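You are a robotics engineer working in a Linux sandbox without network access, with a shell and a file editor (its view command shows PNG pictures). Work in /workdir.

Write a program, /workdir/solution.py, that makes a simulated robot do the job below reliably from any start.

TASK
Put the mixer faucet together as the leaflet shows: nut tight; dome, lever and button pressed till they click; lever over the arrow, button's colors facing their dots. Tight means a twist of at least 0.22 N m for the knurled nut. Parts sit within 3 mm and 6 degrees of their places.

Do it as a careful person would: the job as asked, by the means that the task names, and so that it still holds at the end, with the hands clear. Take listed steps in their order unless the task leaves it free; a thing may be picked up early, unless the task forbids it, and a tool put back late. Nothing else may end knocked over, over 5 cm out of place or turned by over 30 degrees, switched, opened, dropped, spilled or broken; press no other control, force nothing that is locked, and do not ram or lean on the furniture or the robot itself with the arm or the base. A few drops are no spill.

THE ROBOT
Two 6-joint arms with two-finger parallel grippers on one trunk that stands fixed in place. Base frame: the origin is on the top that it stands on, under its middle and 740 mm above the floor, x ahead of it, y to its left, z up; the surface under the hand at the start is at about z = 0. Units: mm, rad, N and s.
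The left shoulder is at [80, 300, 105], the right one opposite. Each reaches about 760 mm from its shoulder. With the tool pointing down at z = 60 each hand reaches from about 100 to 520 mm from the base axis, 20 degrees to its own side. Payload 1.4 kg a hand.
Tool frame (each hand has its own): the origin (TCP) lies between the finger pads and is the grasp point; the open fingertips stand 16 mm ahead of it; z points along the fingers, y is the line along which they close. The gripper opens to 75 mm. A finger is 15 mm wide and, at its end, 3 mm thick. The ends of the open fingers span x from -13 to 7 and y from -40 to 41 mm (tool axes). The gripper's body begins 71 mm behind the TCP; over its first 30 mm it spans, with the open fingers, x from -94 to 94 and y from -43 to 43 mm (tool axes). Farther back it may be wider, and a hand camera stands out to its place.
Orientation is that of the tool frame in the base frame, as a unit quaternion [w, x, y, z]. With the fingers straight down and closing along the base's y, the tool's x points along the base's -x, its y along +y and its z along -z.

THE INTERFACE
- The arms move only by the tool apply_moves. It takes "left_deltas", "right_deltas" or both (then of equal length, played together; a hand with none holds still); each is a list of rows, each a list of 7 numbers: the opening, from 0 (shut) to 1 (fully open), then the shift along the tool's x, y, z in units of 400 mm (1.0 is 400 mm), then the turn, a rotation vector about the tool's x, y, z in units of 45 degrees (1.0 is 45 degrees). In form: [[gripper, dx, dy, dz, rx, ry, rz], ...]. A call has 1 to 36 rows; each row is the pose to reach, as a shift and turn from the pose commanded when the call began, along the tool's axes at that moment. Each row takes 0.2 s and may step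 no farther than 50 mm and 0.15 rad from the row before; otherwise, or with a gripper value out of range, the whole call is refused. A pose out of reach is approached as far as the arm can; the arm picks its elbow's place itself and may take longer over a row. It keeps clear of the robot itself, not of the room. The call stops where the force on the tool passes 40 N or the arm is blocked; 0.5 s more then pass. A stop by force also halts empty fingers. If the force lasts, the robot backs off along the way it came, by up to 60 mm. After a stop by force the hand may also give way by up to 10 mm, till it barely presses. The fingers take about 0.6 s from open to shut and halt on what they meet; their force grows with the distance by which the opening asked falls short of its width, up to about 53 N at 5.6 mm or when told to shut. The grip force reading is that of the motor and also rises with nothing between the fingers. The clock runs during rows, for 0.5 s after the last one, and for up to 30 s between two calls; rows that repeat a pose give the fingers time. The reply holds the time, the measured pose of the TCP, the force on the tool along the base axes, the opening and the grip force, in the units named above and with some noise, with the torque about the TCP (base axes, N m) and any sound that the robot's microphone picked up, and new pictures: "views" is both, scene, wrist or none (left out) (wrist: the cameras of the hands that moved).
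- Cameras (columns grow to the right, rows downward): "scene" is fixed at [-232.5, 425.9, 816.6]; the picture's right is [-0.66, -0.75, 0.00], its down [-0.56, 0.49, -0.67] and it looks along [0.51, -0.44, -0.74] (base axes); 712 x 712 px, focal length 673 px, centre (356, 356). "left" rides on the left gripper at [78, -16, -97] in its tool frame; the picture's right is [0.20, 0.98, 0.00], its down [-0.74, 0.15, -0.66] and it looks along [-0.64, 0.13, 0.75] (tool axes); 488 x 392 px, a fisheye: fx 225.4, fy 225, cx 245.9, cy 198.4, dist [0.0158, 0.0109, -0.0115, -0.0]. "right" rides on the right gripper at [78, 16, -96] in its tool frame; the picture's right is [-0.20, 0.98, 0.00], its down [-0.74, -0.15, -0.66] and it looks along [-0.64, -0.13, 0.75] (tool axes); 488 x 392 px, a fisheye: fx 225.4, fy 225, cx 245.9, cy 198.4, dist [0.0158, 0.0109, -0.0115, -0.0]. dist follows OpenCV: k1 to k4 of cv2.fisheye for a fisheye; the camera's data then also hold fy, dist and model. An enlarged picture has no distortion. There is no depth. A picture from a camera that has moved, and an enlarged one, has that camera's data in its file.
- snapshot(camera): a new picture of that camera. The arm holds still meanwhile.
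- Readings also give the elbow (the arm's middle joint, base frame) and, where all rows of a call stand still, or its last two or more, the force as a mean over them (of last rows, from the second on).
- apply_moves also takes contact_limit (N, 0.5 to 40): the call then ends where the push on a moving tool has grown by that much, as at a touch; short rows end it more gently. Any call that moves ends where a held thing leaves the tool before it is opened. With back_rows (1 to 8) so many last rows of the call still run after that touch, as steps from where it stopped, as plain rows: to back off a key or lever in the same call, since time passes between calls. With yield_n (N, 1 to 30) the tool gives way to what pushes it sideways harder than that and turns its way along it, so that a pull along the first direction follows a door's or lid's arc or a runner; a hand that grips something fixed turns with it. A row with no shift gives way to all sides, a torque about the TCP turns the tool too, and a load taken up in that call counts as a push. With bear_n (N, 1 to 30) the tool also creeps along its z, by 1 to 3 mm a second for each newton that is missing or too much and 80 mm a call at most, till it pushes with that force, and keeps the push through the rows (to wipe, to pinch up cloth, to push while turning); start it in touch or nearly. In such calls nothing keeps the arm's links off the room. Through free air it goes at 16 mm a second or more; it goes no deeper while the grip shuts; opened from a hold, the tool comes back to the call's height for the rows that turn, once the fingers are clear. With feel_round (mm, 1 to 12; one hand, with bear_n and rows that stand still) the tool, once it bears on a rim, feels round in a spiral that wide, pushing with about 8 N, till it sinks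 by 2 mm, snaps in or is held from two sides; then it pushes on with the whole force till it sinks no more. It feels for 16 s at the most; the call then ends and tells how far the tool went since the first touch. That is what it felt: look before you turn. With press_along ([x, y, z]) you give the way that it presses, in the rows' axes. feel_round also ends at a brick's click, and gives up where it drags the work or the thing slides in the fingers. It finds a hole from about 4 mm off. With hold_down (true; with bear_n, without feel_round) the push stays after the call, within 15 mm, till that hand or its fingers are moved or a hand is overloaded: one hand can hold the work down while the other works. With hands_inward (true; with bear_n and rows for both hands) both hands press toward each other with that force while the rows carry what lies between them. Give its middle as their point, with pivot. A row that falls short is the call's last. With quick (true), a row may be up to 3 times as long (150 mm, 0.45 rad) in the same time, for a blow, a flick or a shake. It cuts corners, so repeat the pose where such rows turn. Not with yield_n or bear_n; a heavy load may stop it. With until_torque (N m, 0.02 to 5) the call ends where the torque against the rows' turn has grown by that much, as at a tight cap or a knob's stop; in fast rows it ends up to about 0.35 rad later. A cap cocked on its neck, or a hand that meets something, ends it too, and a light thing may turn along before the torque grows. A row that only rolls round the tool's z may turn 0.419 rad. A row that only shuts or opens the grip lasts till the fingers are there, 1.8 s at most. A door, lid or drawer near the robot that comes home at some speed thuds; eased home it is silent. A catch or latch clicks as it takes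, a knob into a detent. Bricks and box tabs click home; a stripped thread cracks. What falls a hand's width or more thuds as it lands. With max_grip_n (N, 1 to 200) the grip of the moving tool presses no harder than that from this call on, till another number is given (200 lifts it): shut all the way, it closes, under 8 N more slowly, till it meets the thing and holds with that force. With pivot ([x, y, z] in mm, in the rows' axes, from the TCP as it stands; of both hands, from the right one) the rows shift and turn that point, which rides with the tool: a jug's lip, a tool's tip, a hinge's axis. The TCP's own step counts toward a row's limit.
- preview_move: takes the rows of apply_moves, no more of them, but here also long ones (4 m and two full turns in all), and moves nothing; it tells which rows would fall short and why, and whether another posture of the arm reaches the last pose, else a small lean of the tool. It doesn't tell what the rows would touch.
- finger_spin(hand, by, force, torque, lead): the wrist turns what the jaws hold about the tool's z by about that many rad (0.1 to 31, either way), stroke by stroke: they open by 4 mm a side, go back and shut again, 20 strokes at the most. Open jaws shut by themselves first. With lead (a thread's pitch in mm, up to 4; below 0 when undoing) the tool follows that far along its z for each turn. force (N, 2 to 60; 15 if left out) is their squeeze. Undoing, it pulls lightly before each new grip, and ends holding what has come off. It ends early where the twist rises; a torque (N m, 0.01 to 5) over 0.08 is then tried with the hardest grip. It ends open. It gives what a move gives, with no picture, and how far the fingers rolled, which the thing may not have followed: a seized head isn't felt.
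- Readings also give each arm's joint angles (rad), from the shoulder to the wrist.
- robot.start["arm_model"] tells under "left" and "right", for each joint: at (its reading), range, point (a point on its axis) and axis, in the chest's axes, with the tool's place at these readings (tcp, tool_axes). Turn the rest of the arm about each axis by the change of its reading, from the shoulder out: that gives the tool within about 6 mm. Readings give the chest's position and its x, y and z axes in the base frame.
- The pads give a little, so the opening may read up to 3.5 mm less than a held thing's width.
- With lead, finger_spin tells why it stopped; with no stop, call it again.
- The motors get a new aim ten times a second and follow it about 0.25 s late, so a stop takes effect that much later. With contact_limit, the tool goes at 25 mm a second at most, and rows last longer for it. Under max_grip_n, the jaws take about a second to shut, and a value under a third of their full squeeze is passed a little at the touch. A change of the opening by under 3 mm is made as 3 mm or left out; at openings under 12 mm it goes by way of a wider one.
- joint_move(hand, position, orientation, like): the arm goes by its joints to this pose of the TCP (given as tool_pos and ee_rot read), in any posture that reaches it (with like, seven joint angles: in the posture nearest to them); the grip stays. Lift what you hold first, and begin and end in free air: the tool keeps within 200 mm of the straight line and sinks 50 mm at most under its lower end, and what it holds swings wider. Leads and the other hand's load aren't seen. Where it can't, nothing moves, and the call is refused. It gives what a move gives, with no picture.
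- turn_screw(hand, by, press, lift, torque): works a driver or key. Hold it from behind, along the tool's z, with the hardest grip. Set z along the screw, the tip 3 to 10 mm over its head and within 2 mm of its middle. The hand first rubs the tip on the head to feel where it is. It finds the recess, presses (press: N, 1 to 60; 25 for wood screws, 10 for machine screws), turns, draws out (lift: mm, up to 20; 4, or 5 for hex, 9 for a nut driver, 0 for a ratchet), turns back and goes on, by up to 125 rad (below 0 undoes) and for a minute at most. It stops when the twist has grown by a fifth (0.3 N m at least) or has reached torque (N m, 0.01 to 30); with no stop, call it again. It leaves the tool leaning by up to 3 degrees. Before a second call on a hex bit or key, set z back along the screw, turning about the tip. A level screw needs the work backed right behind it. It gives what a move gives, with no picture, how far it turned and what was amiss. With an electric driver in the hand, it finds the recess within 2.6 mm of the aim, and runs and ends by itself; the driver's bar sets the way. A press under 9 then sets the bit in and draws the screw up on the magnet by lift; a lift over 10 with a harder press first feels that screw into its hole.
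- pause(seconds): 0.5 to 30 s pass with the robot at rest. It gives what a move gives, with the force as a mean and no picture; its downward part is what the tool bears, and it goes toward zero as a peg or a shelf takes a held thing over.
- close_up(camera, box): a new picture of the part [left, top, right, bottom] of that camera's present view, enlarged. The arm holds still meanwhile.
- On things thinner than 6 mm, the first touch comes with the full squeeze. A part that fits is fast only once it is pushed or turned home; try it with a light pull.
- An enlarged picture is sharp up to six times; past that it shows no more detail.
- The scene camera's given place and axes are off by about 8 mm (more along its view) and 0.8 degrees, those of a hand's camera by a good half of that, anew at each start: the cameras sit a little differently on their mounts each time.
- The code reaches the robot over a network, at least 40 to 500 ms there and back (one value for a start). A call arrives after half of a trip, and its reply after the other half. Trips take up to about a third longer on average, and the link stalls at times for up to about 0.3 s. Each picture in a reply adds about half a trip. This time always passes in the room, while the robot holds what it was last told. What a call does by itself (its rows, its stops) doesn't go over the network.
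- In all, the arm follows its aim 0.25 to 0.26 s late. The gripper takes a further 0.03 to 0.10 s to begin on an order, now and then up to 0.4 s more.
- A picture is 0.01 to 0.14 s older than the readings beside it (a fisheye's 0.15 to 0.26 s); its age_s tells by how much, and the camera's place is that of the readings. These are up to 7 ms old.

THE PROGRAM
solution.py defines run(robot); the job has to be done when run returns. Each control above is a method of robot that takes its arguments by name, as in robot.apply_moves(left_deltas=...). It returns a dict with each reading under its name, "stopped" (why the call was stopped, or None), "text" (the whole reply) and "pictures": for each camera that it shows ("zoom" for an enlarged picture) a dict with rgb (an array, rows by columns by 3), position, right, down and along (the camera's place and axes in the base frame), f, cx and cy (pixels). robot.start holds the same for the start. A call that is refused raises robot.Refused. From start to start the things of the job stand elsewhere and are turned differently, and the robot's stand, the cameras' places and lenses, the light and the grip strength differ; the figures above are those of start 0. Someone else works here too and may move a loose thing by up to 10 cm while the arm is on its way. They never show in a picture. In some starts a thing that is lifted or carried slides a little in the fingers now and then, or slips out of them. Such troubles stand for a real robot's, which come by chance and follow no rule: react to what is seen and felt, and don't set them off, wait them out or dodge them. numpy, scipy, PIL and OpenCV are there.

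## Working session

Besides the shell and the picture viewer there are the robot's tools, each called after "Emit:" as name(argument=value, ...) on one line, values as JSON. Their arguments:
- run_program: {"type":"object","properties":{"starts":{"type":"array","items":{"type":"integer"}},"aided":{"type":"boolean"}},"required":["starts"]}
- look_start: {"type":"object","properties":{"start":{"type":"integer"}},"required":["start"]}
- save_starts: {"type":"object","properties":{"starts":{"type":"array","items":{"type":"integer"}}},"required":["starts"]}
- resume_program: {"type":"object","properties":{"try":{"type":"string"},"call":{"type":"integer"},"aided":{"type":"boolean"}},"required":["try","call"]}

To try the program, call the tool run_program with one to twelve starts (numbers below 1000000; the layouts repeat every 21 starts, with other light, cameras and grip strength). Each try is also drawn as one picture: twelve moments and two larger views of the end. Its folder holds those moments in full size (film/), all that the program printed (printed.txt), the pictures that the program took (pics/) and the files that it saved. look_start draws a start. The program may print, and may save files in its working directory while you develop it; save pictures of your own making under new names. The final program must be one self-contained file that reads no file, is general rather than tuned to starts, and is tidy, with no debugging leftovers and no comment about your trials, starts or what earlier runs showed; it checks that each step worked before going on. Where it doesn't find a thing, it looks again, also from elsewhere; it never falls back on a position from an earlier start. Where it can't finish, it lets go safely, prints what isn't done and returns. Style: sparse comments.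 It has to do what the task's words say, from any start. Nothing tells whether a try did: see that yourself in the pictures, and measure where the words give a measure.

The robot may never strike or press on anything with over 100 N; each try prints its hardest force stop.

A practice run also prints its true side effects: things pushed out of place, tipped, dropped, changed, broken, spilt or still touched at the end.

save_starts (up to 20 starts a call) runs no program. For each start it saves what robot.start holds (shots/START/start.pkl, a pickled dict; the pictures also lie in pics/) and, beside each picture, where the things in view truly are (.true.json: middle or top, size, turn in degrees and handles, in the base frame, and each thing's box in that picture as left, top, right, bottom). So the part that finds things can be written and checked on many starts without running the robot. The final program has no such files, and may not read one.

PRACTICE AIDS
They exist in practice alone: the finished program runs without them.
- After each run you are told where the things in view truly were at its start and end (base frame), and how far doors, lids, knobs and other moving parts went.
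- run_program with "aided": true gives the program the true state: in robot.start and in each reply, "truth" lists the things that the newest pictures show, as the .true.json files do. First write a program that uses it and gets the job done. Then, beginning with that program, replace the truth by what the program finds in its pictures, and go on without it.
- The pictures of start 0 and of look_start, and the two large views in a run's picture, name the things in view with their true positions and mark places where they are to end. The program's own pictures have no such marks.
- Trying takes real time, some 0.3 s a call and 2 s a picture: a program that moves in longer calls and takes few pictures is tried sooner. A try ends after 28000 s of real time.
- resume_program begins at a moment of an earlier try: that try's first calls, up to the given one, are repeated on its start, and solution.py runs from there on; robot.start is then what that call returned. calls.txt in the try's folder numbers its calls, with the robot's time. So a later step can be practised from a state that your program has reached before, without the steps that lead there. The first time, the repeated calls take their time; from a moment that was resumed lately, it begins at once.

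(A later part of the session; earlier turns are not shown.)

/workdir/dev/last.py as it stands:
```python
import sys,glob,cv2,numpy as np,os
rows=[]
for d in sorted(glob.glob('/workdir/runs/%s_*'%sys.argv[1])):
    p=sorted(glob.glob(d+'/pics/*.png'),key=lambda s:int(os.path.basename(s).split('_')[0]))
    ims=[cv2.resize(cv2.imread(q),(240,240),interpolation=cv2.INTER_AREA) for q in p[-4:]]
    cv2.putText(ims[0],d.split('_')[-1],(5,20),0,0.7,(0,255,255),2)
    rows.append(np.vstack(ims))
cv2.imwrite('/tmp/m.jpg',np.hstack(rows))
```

View /tmp/m.jpg

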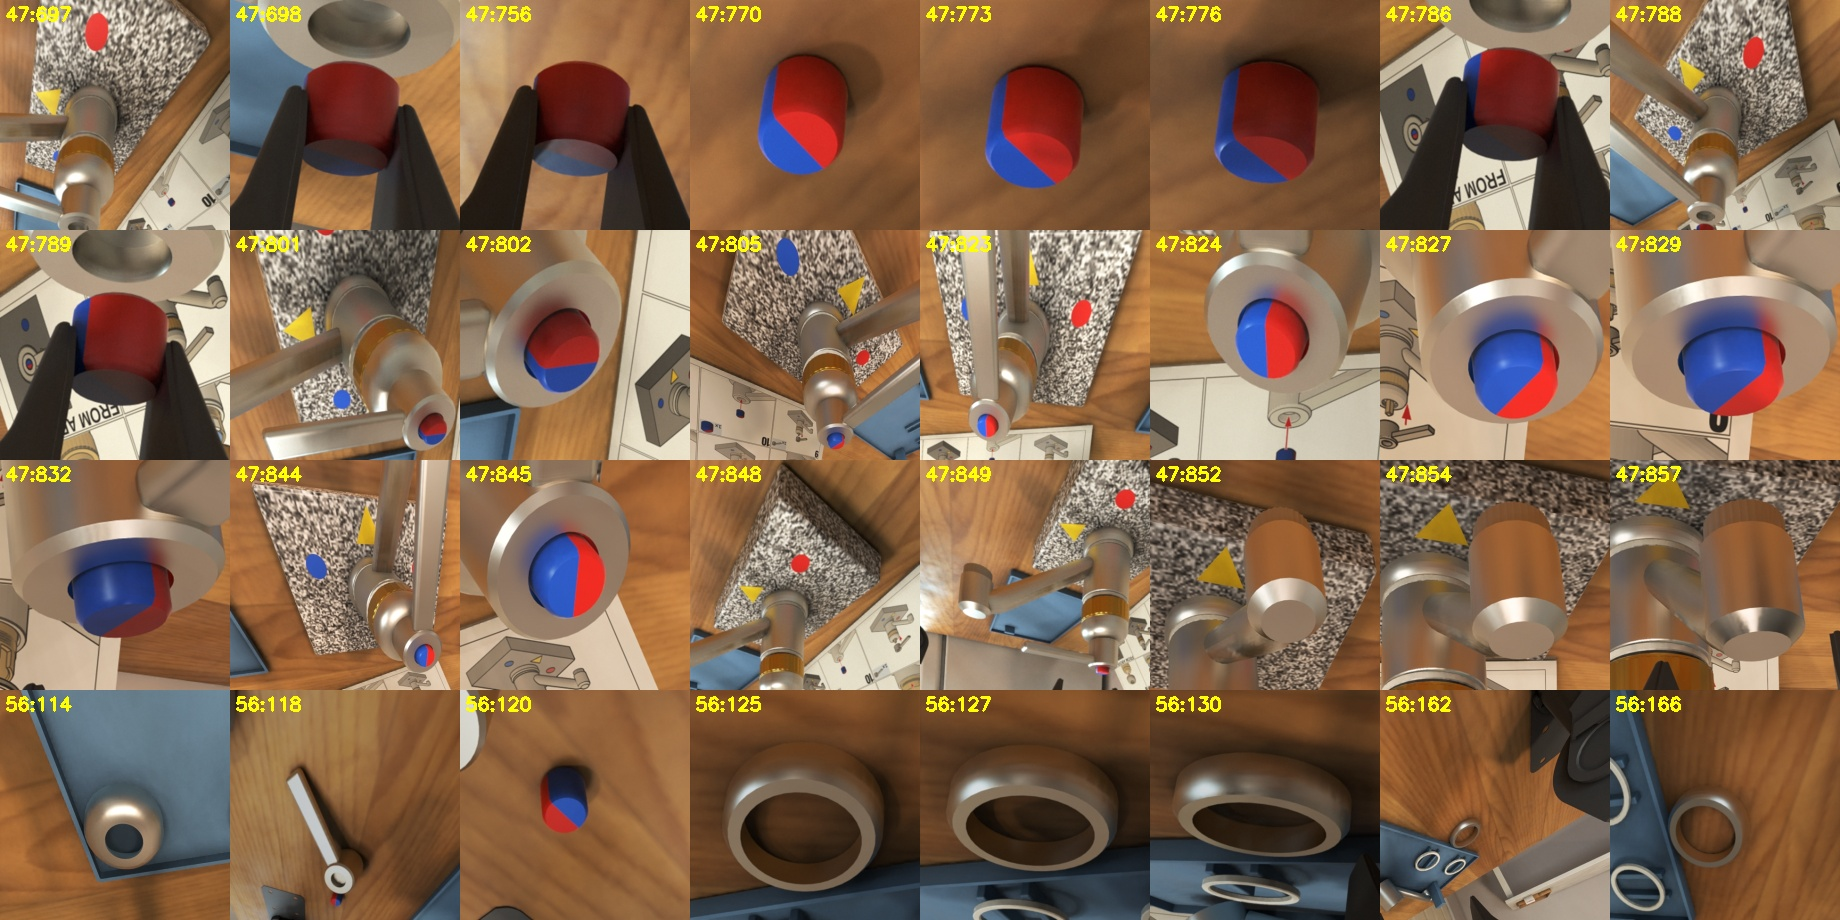

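View /tmp/end.jpg

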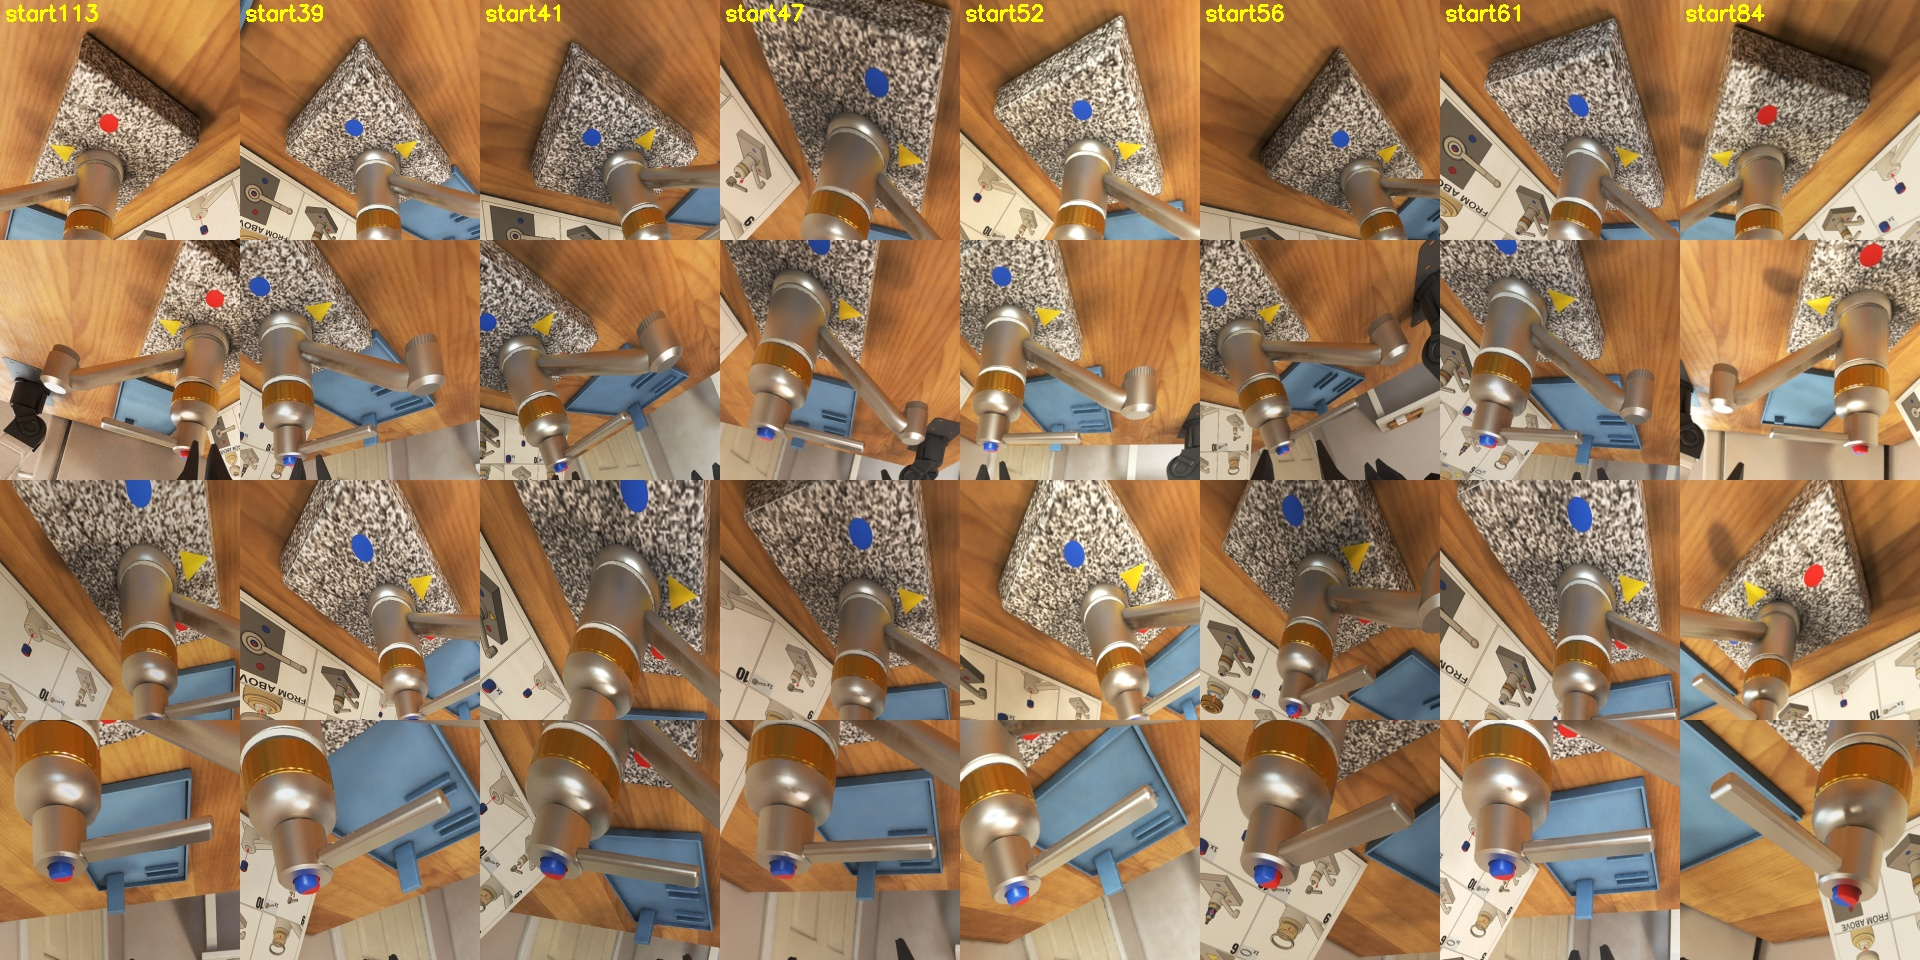

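Emit:
run_program(starts=[43,44,45,46,48,49,72,75], aided=false)

```text
start 43: the program ran to its end; ended at 1078 s after 597 calls; force stops 0; side effects: none; picture: runs/057_start43/film.png
truly, at the start (base frame, mm): foot ring middle [276.0, 94.0, 10.0], turned -89.0 degrees; glide ring middle [273.0, 270.0, 15.0], turned -89.0 degrees; glide ring middle [275.0, 182.0, 15.0], turned -89.0 degrees; swivel spout middle [359.0, 200.0, 57.0], turned -179.0 degrees; valve cartridge middle [332.0, -302.0, 42.0], turned 35.0 degrees; knurled nut middle [375.0, -382.0, 18.0], turned -65.0 degrees; dome cover middle [362.0, -486.0, 13.0], turned -90.0 degrees; faucet lever middle [243.0, -450.0, 17.0], turned 55.0 degrees; hot and cold button middle [247.0, -522.0, 11.0], turned 51.0 degrees; parts tray middle [317.0, 183.0, 37.0], turned -89.0 degrees; parts tray middle [320.0, -398.0, 11.0], turned -90.0 degrees; leaflet middle [572.0, -195.0, 133.0], turned -85.0 degrees; faucet block middle [315.0, -113.0, 61.0], turned -90.0 degrees
truly, at the end (base frame, mm): foot ring middle [315.0, -113.0, 38.0], turned -145.0 degrees; glide ring middle [316.0, -113.0, 101.0], turned -154.0 degrees; glide ring middle [316.0, -113.0, 46.0], turned -151.0 degrees; swivel spout middle [255.0, -113.0, 100.0], turned -91.0 degrees; knurled nut middle [315.0, -113.0, 118.0], turned -38.0 degrees; dome cover middle [315.0, -113.0, 134.0], turned -67.0 degrees; faucet lever middle [278.0, -113.0, 159.0], turned -90.0 degrees; hot and cold button middle [315.0, -113.0, 174.0], turned -89.0 degrees; parts tray middle [320.0, -398.0, 11.0], turned -90.0 degrees; parts tray middle [317.0, 183.0, 37.0], turned -89.0 degrees; faucet block middle [315.0, -113.0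, 61.0], turned -90.0 degrees; leaflet middle [572.0, -195.0, 133.0], turned -85.0 degrees
The faucet is assembled.

start 44: the program ran to its end; ended at 1158 s after 627 calls; force stops 0; side effects: none; picture: runs/057_start44/film.png
truly, at the start (base frame, mm): foot ring middle [294.0, 77.0, 10.0], turned -88.0 degrees; glide ring middle [288.0, 253.0, 15.0], turned -88.0 degrees; glide ring middle [157.0, 306.0, 2.0], turned -25.0 degrees; swivel spout middle [385.0, 150.0, 32.0], turned -81.0 degrees; valve cartridge middle [339.0, -323.0, 42.0], turned 143.0 degrees; knurled nut middle [357.0, -435.0, 18.0], turned -92.0 degrees; dome cover middle [354.0, -523.0, 13.0], turned -92.0 degrees; faucet lever middle [258.0, -447.0, 16.0], turned -23.0 degrees; hot and cold button middle [191.0, -450.0, 7.0], turned 81.0 degrees; parts tray middle [333.0, 167.0, 37.0], turned -88.0 degrees; parts tray middle [315.0, -434.0, 11.0], turned -92.0 degrees; faucet block middle [315.0, -163.0, 61.0], turned -90.0 degrees
truly, at the end (base frame, mm): foot ring middle [315.0, -163.0, 38.0], turned -60.0 degrees; glide ring middle [316.0, -163.0, 101.0], turned -147.0 degrees; swivel spout middle [255.0, -163.0, 100.0], turned -90.0 degrees; knurled nut middle [315.0, -163.0, 118.0], turned -70.0 degrees; dome cover middle [315.0, -163.0, 134.0], turned -20.0 degrees; faucet lever middle [278.0, -162.0, 159.0], turned -91.0 degrees; hot and cold button middle [315.0, -163.0, 174.0], turned -89.0 degrees; parts tray middle [315.0, -434.0, 11.0], turned -92.0 degrees; faucet block middle [315.0, -163.0, 61.0], turned -90.0 degrees; parts tray middle [333.0, 167.0, 37.0], turned -88.0 degrees; leaflet middle [559.0, -213.0, 133.0], turned -88.0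 degrees
The faucet is assembled.

start 45: the program ran to its end; ended at 1383 s after 659 calls; force stops 0; side effects: none; picture: runs/057_start45/film.png
truly, at the start (base frame, mm): foot ring middle [247.0, 360.0, 6.0], turned -166.0 degrees; glide ring middle [261.0, 237.0, 15.0], turned -94.0 degrees; glide ring middle [254.0, 149.0, 15.0], turned -94.0 degrees; swivel spout middle [374.0, 232.0, 31.0], turned 155.0 degrees; valve cartridge middle [321.0, -295.0, 42.0], turned 83.0 degrees; knurled nut middle [339.0, -394.0, 18.0], turned -177.0 degrees; dome cover middle [373.0, -489.0, 13.0], turned -123.0 degrees; faucet lever middle [278.0, -451.0, 19.0], turned 0.0 degrees; hot and cold button middle [226.0, -447.0, 7.0], turned 46.0 degrees; parts tray middle [296.0, 146.0, 37.0], turned -94.0 degrees; parts tray middle [320.0, -398.0, 11.0], turned -90.0 degrees; leaflet middle [560.0, -61.0, 133.0], turned -89.0 degrees; faucet block middle [315.0, -113.0, 61.0], turned -90.0 degrees
truly, at the end (base frame, mm): foot ring middle [315.0, -113.0, 38.0], turned -171.0 degrees; glide ring middle [315.0, -113.0, 46.0], turned -171.0 degrees; glide ring middle [315.0, -113.0, 101.0], turned -137.0 degrees; swivel spout middle [255.0, -113.0, 100.0], turned -90.0 degrees; knurled nut middle [315.0, -113.0, 118.0], turned 176.0 degrees; dome cover middle [315.0, -113.0, 134.0], turned -117.0 degrees; faucet lever middle [277.0, -113.0, 159.0], turned -90.0 degrees; hot and cold button middle [315.0, -113.0, 174.0], turned -87.0 degrees; parts tray middle [320.0, -398.0, 11.0], turned -90.0 degrees; parts tray middle [296.0, 146.0, 37.0], turned -94.0 degrees; faucet block middle [315.0, -113.0, 61.0], turned -90.0 degrees
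nut: the nut slipped out
dome: the dome slipped out
The faucet is assembled.

start 46: the program ran to its end; ended at 2090 s after 1171 calls; force stops 0; side effects: none; picture: runs/057_start46/film.png
truly, at the start (base frame, mm): foot ring middle [177.0, 396.0, 6.0], turned 97.0 degrees; glide ring middle [294.0, 435.0, 15.0], turned -92.0 degrees; glide ring middle [292.0, 347.0, 15.0], turned -92.0 degrees; swivel spout middle [376.0, 360.0, 57.0], turned 178.0 degrees; valve cartridge middle [333.0, -116.0, 42.0], turned -146.0 degrees; knurled nut middle [363.0, -198.0, 18.0], turned -87.0 degrees; dome cover middle [368.0, -286.0, 13.0], turned -87.0 degrees; faucet lever middle [235.0, -137.0, 12.0], turned -125.0 degrees; hot and cold button middle [111.0, -180.0, 7.0], turned 58.0 degrees; parts tray middle [334.0, 346.0, 37.0], turned -92.0 degrees; parts tray middle [321.0, -201.0, 11.0], turned -87.0 degrees; leaflet middle [542.0, 150.0, 133.0], turned -90.0 degrees; faucet block middle [315.0, 87.0, 61.0], turned -90.0 degrees
truly, at the end (base frame, mm): foot ring middle [315.0, 87.0, 38.0], turned -140.0 degrees; glide ring middle [315.0, 87.0, 101.0], turned -112.0 degrees; glide ring middle [315.0, 87.0, 46.0], turned -126.0 degrees; swivel spout middle [255.0, 86.0, 100.0], turned -89.0 degrees; knurled nut middle [315.0, 87.0, 118.0], turned -45.0 degrees; dome cover middle [315.0, 87.0, 134.0], turned -69.0 degrees; faucet lever middle [277.0, 87.0, 159.0], turned -90.0 degrees; hot and cold button middle [315.0, 87.0, 174.0], turned -91.0 degrees; parts tray middle [334.0, 344.0, 37.0], turned -92.0 degrees; parts tray middle [314.0, -202.0, 11.0], turned -85.0 degrees; faucet block middle [315.0, 87.0, 61.0], turned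 -90.0 degrees; leaflet middle [542.0, 150.0, 133.0], turned -90.0 degrees
foot ring: the foot ring slipped out
button: the button slipped out
button: the left hand does not get down
button: the right hand does not get down
button: the button slipped out
The button does not click.
The faucet is assembled.

start 48: the program ran to its end; ended at 1357 s after 669 calls; force stops 0; side effects: none; picture: runs/057_start48/film.png
truly, at the start (base frame, mm): foot ring middle [121.0, 91.0, 6.0], turned 37.0 degrees; glide ring middle [293.0, 283.0, 15.0], turned -90.0 degrees; glide ring middle [293.0, 195.0, 15.0], turned -90.0 degrees; swivel spout middle [441.0, 289.0, 27.0], turned 123.0 degrees; valve cartridge middle [316.0, -322.0, 42.0], turned 164.0 degrees; knurled nut middle [374.0, -400.0, 18.0], turned -87.0 degrees; dome cover middle [379.0, -488.0, 13.0], turned -87.0 degrees; faucet lever middle [246.0, -481.0, 17.0], turned 76.0 degrees; hot and cold button middle [195.0, -383.0, 7.0], turned 147.0 degrees; parts tray middle [335.0, 196.0, 37.0], turned -90.0 degrees; parts tray middle [332.0, -402.0, 11.0], turned -87.0 degrees; leaflet middle [559.0, -48.0, 133.0], turned -91.0 degrees; faucet block middle [315.0, -113.0, 61.0], turned -90.0 degrees
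truly, at the end (base frame, mm): glide ring middle [315.0, -113.0, 46.0], turned -175.0 degrees; glide ring middle [315.0, -114.0, 101.0], turned -147.0 degrees; swivel spout middle [255.0, -114.0, 100.0], turned -89.0 degrees; knurled nut middle [315.0, -113.0, 118.0], turned -104.0 degrees; dome cover middle [315.0, -113.0, 134.0], turned -86.0 degrees; faucet lever middle [278.0, -113.0, 159.0], turned -90.0 degrees; hot and cold button middle [315.0, -113.0, 174.0], turned -90.0 degrees; parts tray middle [332.0, -402.0, 11.0], turned -87.0 degrees; parts tray middle [335.0, 196.0, 37.0], turned -90.0 degrees; faucet block middle [315.0, -113.0, 61.0], turned -90.0 degrees
nut: the nut slipped out
The faucet is assembled.

start 49: the program ran to its end; ended at 1402 s after 628 calls; force stops 0; side effects: none; picture: runs/057_start49/film.png
truly, at the start (base frame, mm): foot ring middle [170.0, 84.0, 6.0], turned 100.0 degrees; glide ring middle [278.0, 260.0, 15.0], turned -90.0 degrees; glide ring middle [278.0, 172.0, 15.0], turned -90.0 degrees; swivel spout middle [397.0, 244.0, 30.0], turned -40.0 degrees; valve cartridge middle [321.0, -299.0, 42.0], turned 70.0 degrees; knurled nut middle [346.0, -383.0, 18.0], turned -92.0 degrees; dome cover middle [342.0, -470.0, 13.0], turned -92.0 degrees; faucet lever middle [223.0, -414.0, 11.0], turned 59.0 degrees; hot and cold button middle [237.0, -489.0, 11.0], turned -110.0 degrees; parts tray middle [320.0, 172.0, 37.0], turned -90.0 degrees; parts tray middle [304.0, -381.0, 11.0], turned -92.0 degrees; faucet block middle [315.0, -113.0, 61.0], turned -90.0 degrees
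truly, at the end (base frame, mm): foot ring middle [315.0, -113.0, 38.0], turned 70.0 degrees; glide ring middle [315.0, -113.0, 46.0], turned -172.0 degrees; glide ring middle [315.0, -113.0, 101.0], turned -139.0 degrees; swivel spout middle [255.0, -114.0, 100.0], turned -90.0 degrees; knurled nut middle [315.0, -113.0, 118.0], turned -68.0 degrees; dome cover middle [315.0, -113.0, 134.0], turned -76.0 degrees; faucet lever middle [277.0, -112.0, 159.0], turned -91.0 degrees; hot and cold button middle [315.0, -113.0, 174.0], turned -89.0 degrees; parts tray middle [304.0, -381.0, 11.0], turned -92.0 degrees; parts tray middle [320.0, 172.0, 37.0], turned -90.0 degrees; faucet block middle [315.0, -113.0, 61.0], turned -90.0 degrees; leaflet middle [566.0, -169.0, 133.0], turned -84.0 degrees
The faucet is assembled.

start 72: the program ran to its end; ended at 1352 s after 610 calls; force stops 0; side effects: none; picture: runs/057_start72/film.png
truly, at the start (base frame, mm): foot ring middle [225.0, 356.0, 6.0], turned 55.0 degrees; glide ring middle [278.0, 260.0, 15.0], turned -90.0 degrees; glide ring middle [278.0, 172.0, 15.0], turned -90.0 degrees; swivel spout middle [364.0, 84.0, 31.0], turned 1.0 degrees; valve cartridge middle [337.0, -322.0, 42.0], turned -162.0 degrees; knurled nut middle [362.0, -398.0, 18.0], turned -90.0 degrees; dome cover middle [362.0, -486.0, 13.0], turned -90.0 degrees; faucet lever middle [278.0, -451.0, 19.0], turned 0.0 degrees; hot and cold button middle [198.0, -374.0, 7.0], turned -87.0 degrees; parts tray middle [320.0, 172.0, 37.0], turned -90.0 degrees; parts tray middle [320.0, -398.0, 11.0], turned -90.0 degrees; faucet block middle [315.0, -113.0, 61.0], turned -90.0 degrees
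truly, at the end (base frame, mm): foot ring middle [315.0, -113.0, 38.0], turned -111.0 degrees; glide ring middle [315.0, -113.0, 46.0], turned -171.0 degrees; glide ring middle [315.0, -114.0, 101.0], turned -121.0 degrees; swivel spout middle [255.0, -114.0, 100.0], turned -90.0 degrees; knurled nut middle [315.0, -113.0, 118.0], turned -59.0 degrees; dome cover middle [315.0, -113.0, 134.0], turned -41.0 degrees; faucet lever middle [278.0, -113.0, 159.0], turned -91.0 degrees; hot and cold button middle [315.0, -113.0, 174.0], turned -90.0 degrees; parts tray middle [320.0, -398.0, 11.0], turned -90.0 degrees; parts tray middle [320.0, 172.0, 37.0], turned -90.0 degrees; faucet block middle [315.0, -113.0, 61.0], turned -90.0 degrees; leaflet middle [550.0, -207.0, 133.0], turned -85.0 degrees
cartridge: the cartridge slipped out
dome: the dome slipped out
The faucet is assembled.

start 75: the program ran to its end; ended at 1112 s after 589 calls; force stops 0; side effects: none; picture: runs/057_start75/film.png
truly, at the start (base frame, mm): foot ring middle [161.0, 97.0, 6.0], turned -28.0 degrees; glide ring middle [297.0, 250.0, 15.0], turned -92.0 degrees; glide ring middle [294.0, 162.0, 15.0], turned -92.0 degrees; swivel spout middle [378.0, 174.0, 57.0], turned 178.0 degrees; valve cartridge middle [339.0, -364.0, 42.0], turned 170.0 degrees; knurled nut middle [377.0, -432.0, 18.0], turned -78.0 degrees; dome cover middle [395.0, -518.0, 13.0], turned -78.0 degrees; faucet lever middle [263.0, -518.0, 12.0], turned -33.0 degrees; hot and cold button middle [260.0, -434.0, 11.0], turned -92.0 degrees; parts tray middle [336.0, 161.0, 37.0], turned -92.0 degrees; parts tray middle [336.0, -441.0, 11.0], turned -78.0 degrees; faucet block middle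 [315.0, -113.0, 61.0], turned -90.0 degrees; leaflet middle [571.0, -118.0, 133.0], turned -92.0 degrees
truly, at the end (base frame, mm): foot ring middle [316.0, -113.0, 38.0], turned -100.0 degrees; glide ring middle [315.0, -114.0, 101.0], turned -148.0 degrees; glide ring middle [315.0, -113.0, 46.0], turned -151.0 degrees; swivel spout middle [255.0, -114.0, 100.0], turned -90.0 degrees; knurled nut middle [315.0, -113.0, 118.0], turned -38.0 degrees; dome cover middle [315.0, -113.0, 134.0], turned -9.0 degrees; faucet lever middle [277.0, -113.0, 159.0], turned -91.0 degrees; hot and cold button middle [315.0, -113.0, 174.0], turned -89.0 degrees; parts tray middle [335.0, -441.0, 11.0], turned -78.0 degrees; parts tray middle [336.0, 161.0, 37.0], turned -92.0 degrees; faucet block middle [315.0, -113.0, 61.0], turned -90.0 degrees
cartridge: the cartridge slipped out
The faucet is assembled.
```

```bash
cd /workdir/runs; python3 /workdir/dev/last.py 057; cp /tmp/m.jpg /tmp/end.jpg; python3 - <<'E'
import glob,cv2,os,numpy as np
def pics(d):
    p=sorted(glob.glob(d+'/pics/*.png'),key=lambda s:int(os.path.basename(s).split('_')[0]))
    return [q for q in p if 'zoom' in q]
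sel=pics('057_start46')[-70:]
ims=[]
for q in sel:
    im=cv2.resize(cv2.imread(q),(185,185),interpolation=cv2.INTER_AREA); cv2.putText(im,os.path.basename(q).split('_')[0],(5,18),0,0.55,(0,255,255),2); ims.append(im)
cv2.imwrite('/tmp/m.jpg',np.vstack([np.hstack(ims[i:i+10]) for i in range(0,70,10)]))
E
cmp /workdir/solution.py /workdir/runs/057_start46/solution.py && cmp /workdir/solution.py /workdir/runs/056_start39/solution.py && echo same; grep -c "slipped out" 05[67]_*/printed.txt
```

```text
same
056_start113/printed.txt:0
056_start39/printed.txt:0
056_start41/printed.txt:0
056_start47/printed.txt:0
056_start52/printed.txt:0
056_start56/printed.txt:0
056_start61/printed.txt:2
056_start84/printed.txt:2
057_start43/printed.txt:0
057_start44/printed.txt:0
057_start45/printed.txt:2
057_start46/printed.txt:3
057_start48/printed.txt:1
057_start49/printed.txt:0
057_start72/printed.txt:2
057_start75/printed.txt:1
```

View /tmp/m.jpg

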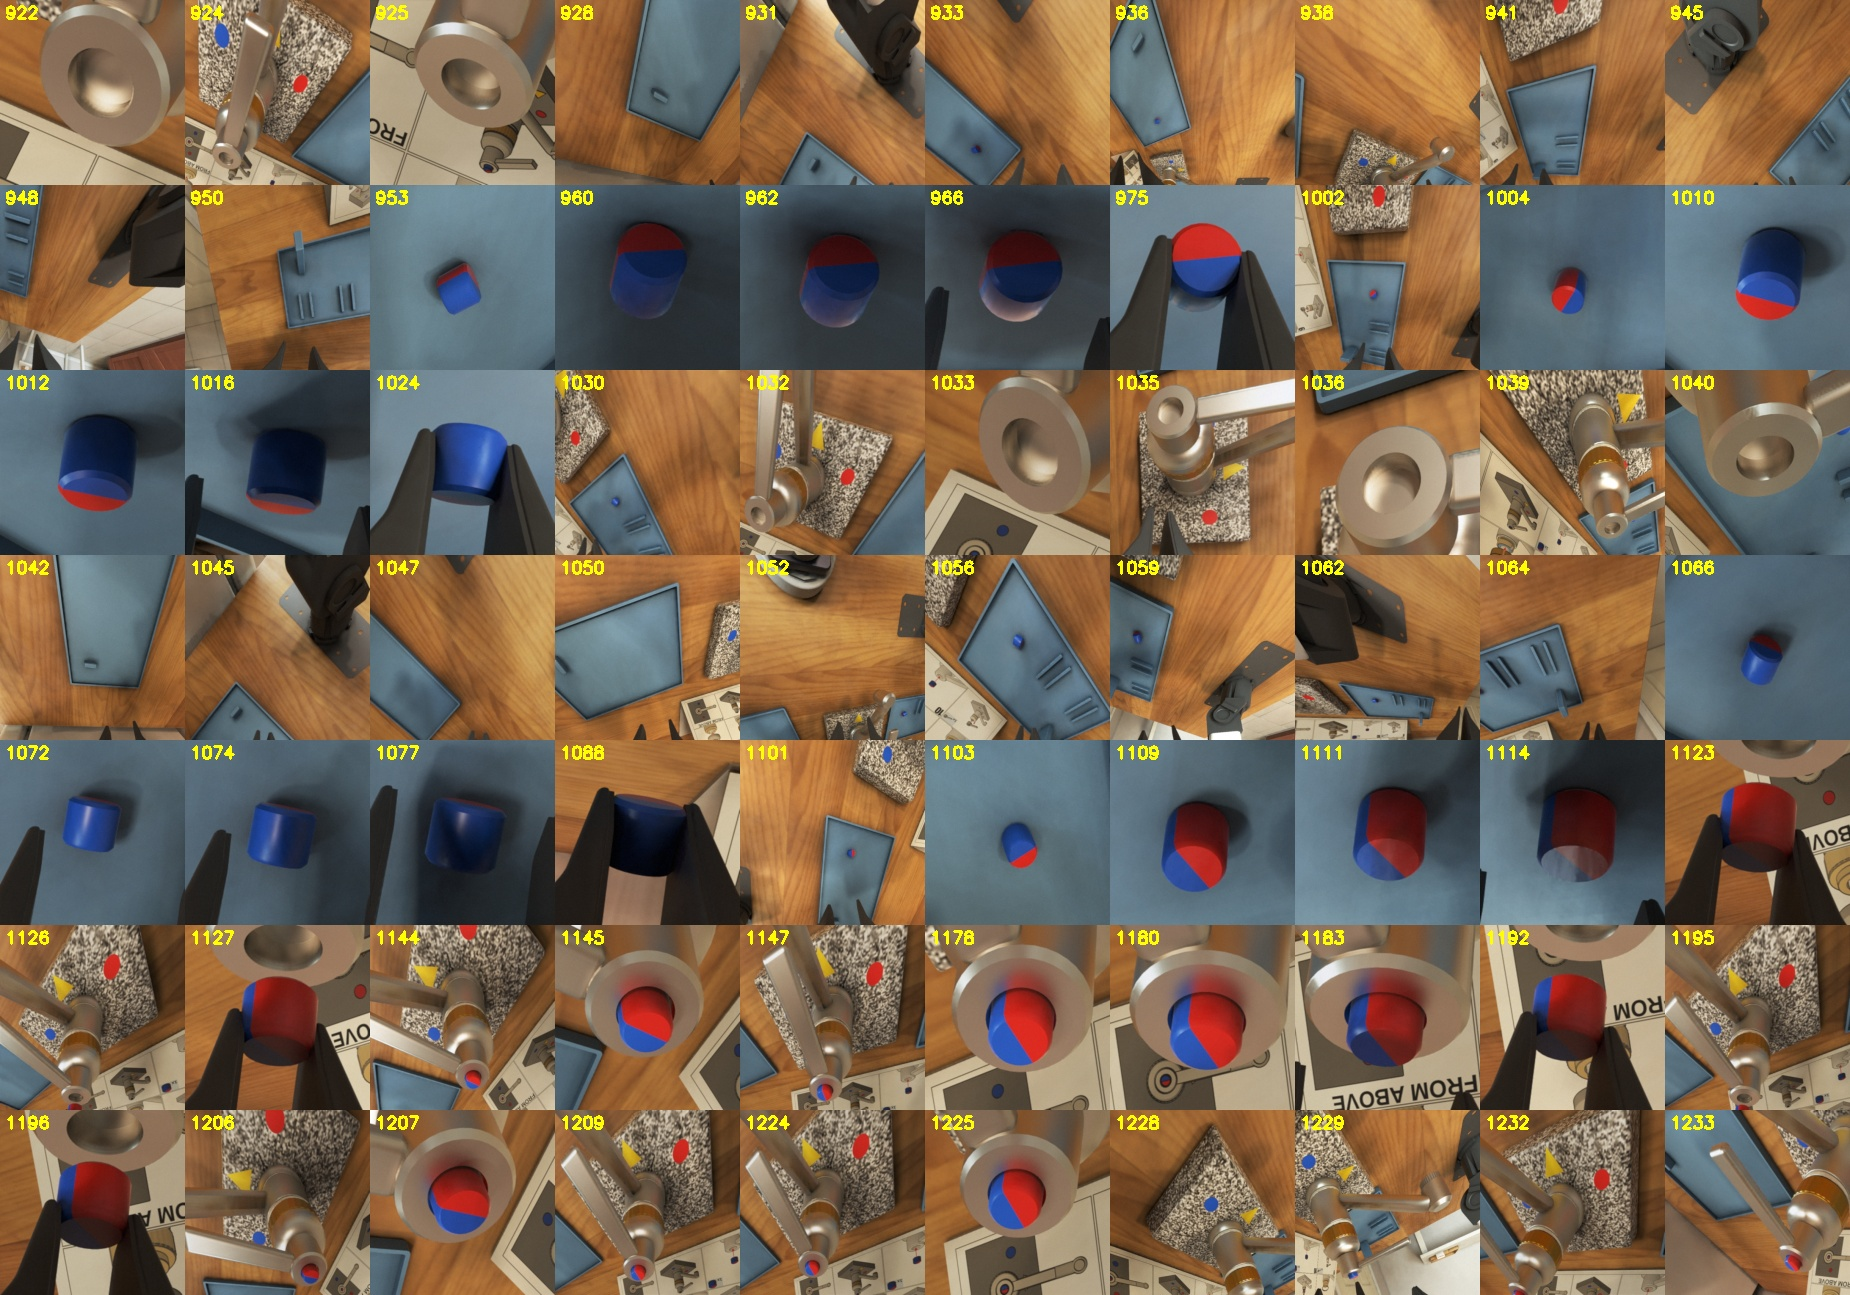

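View /tmp/end.jpg

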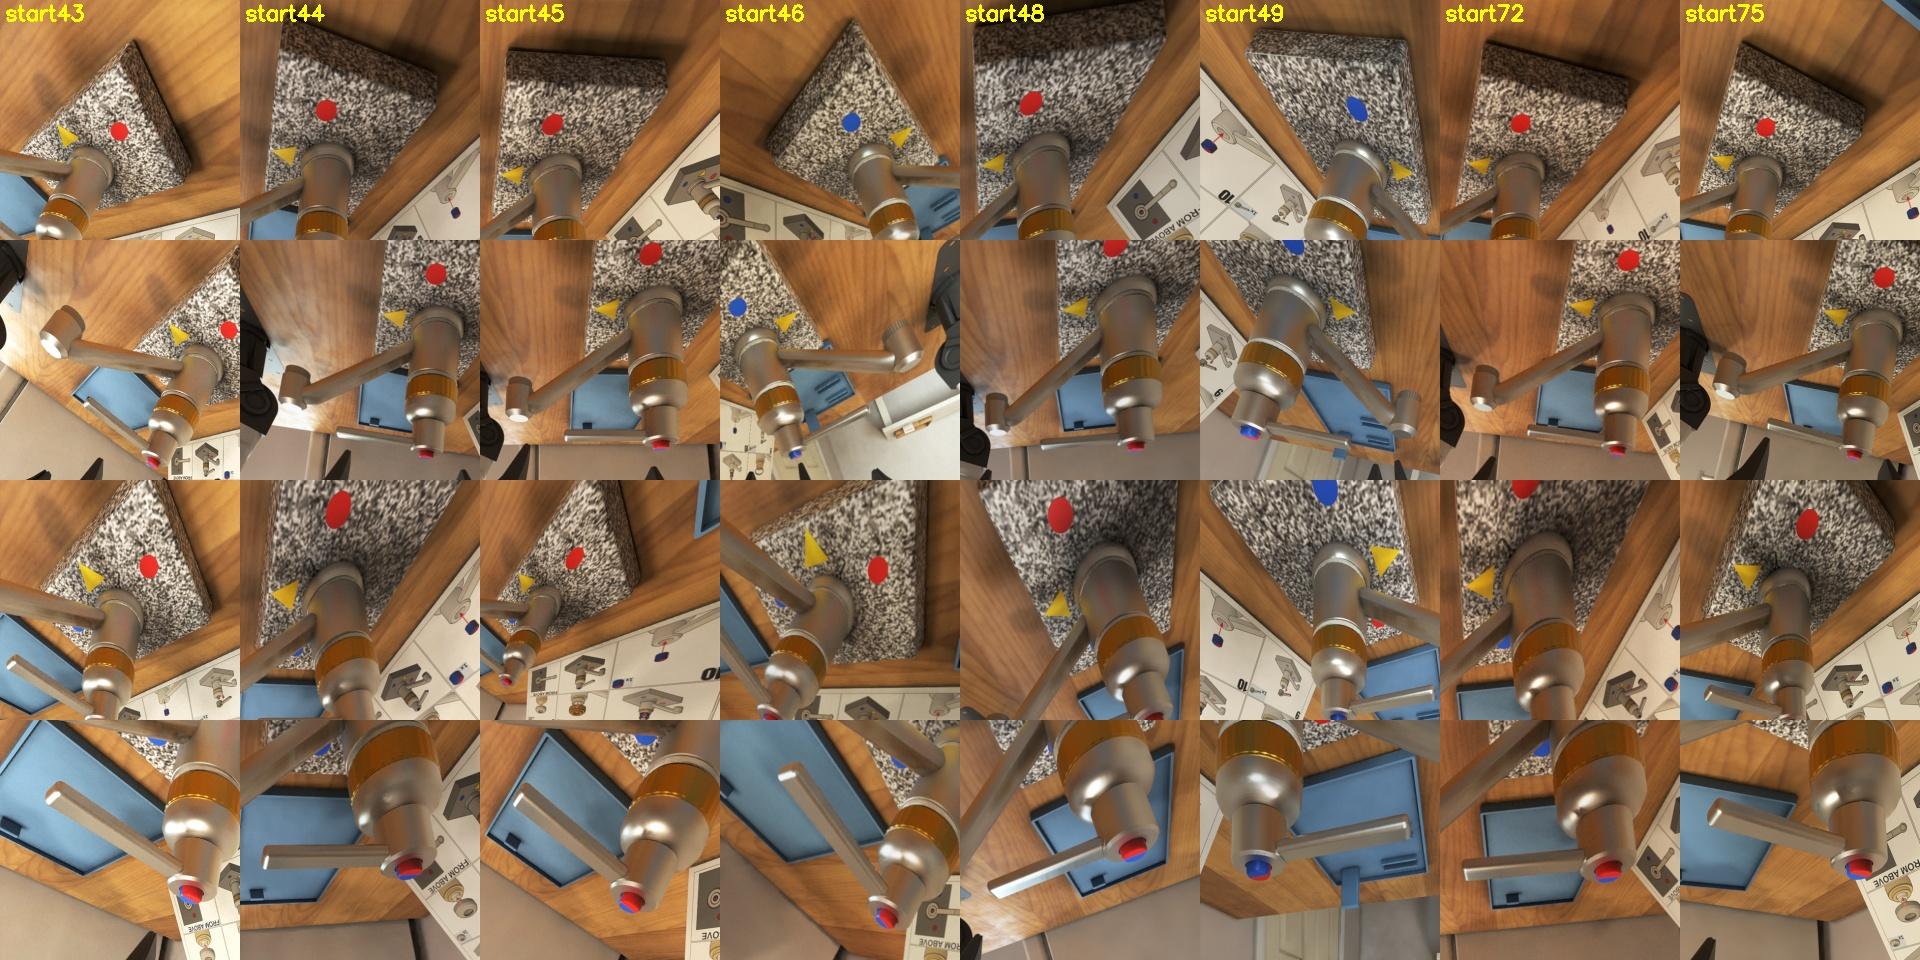

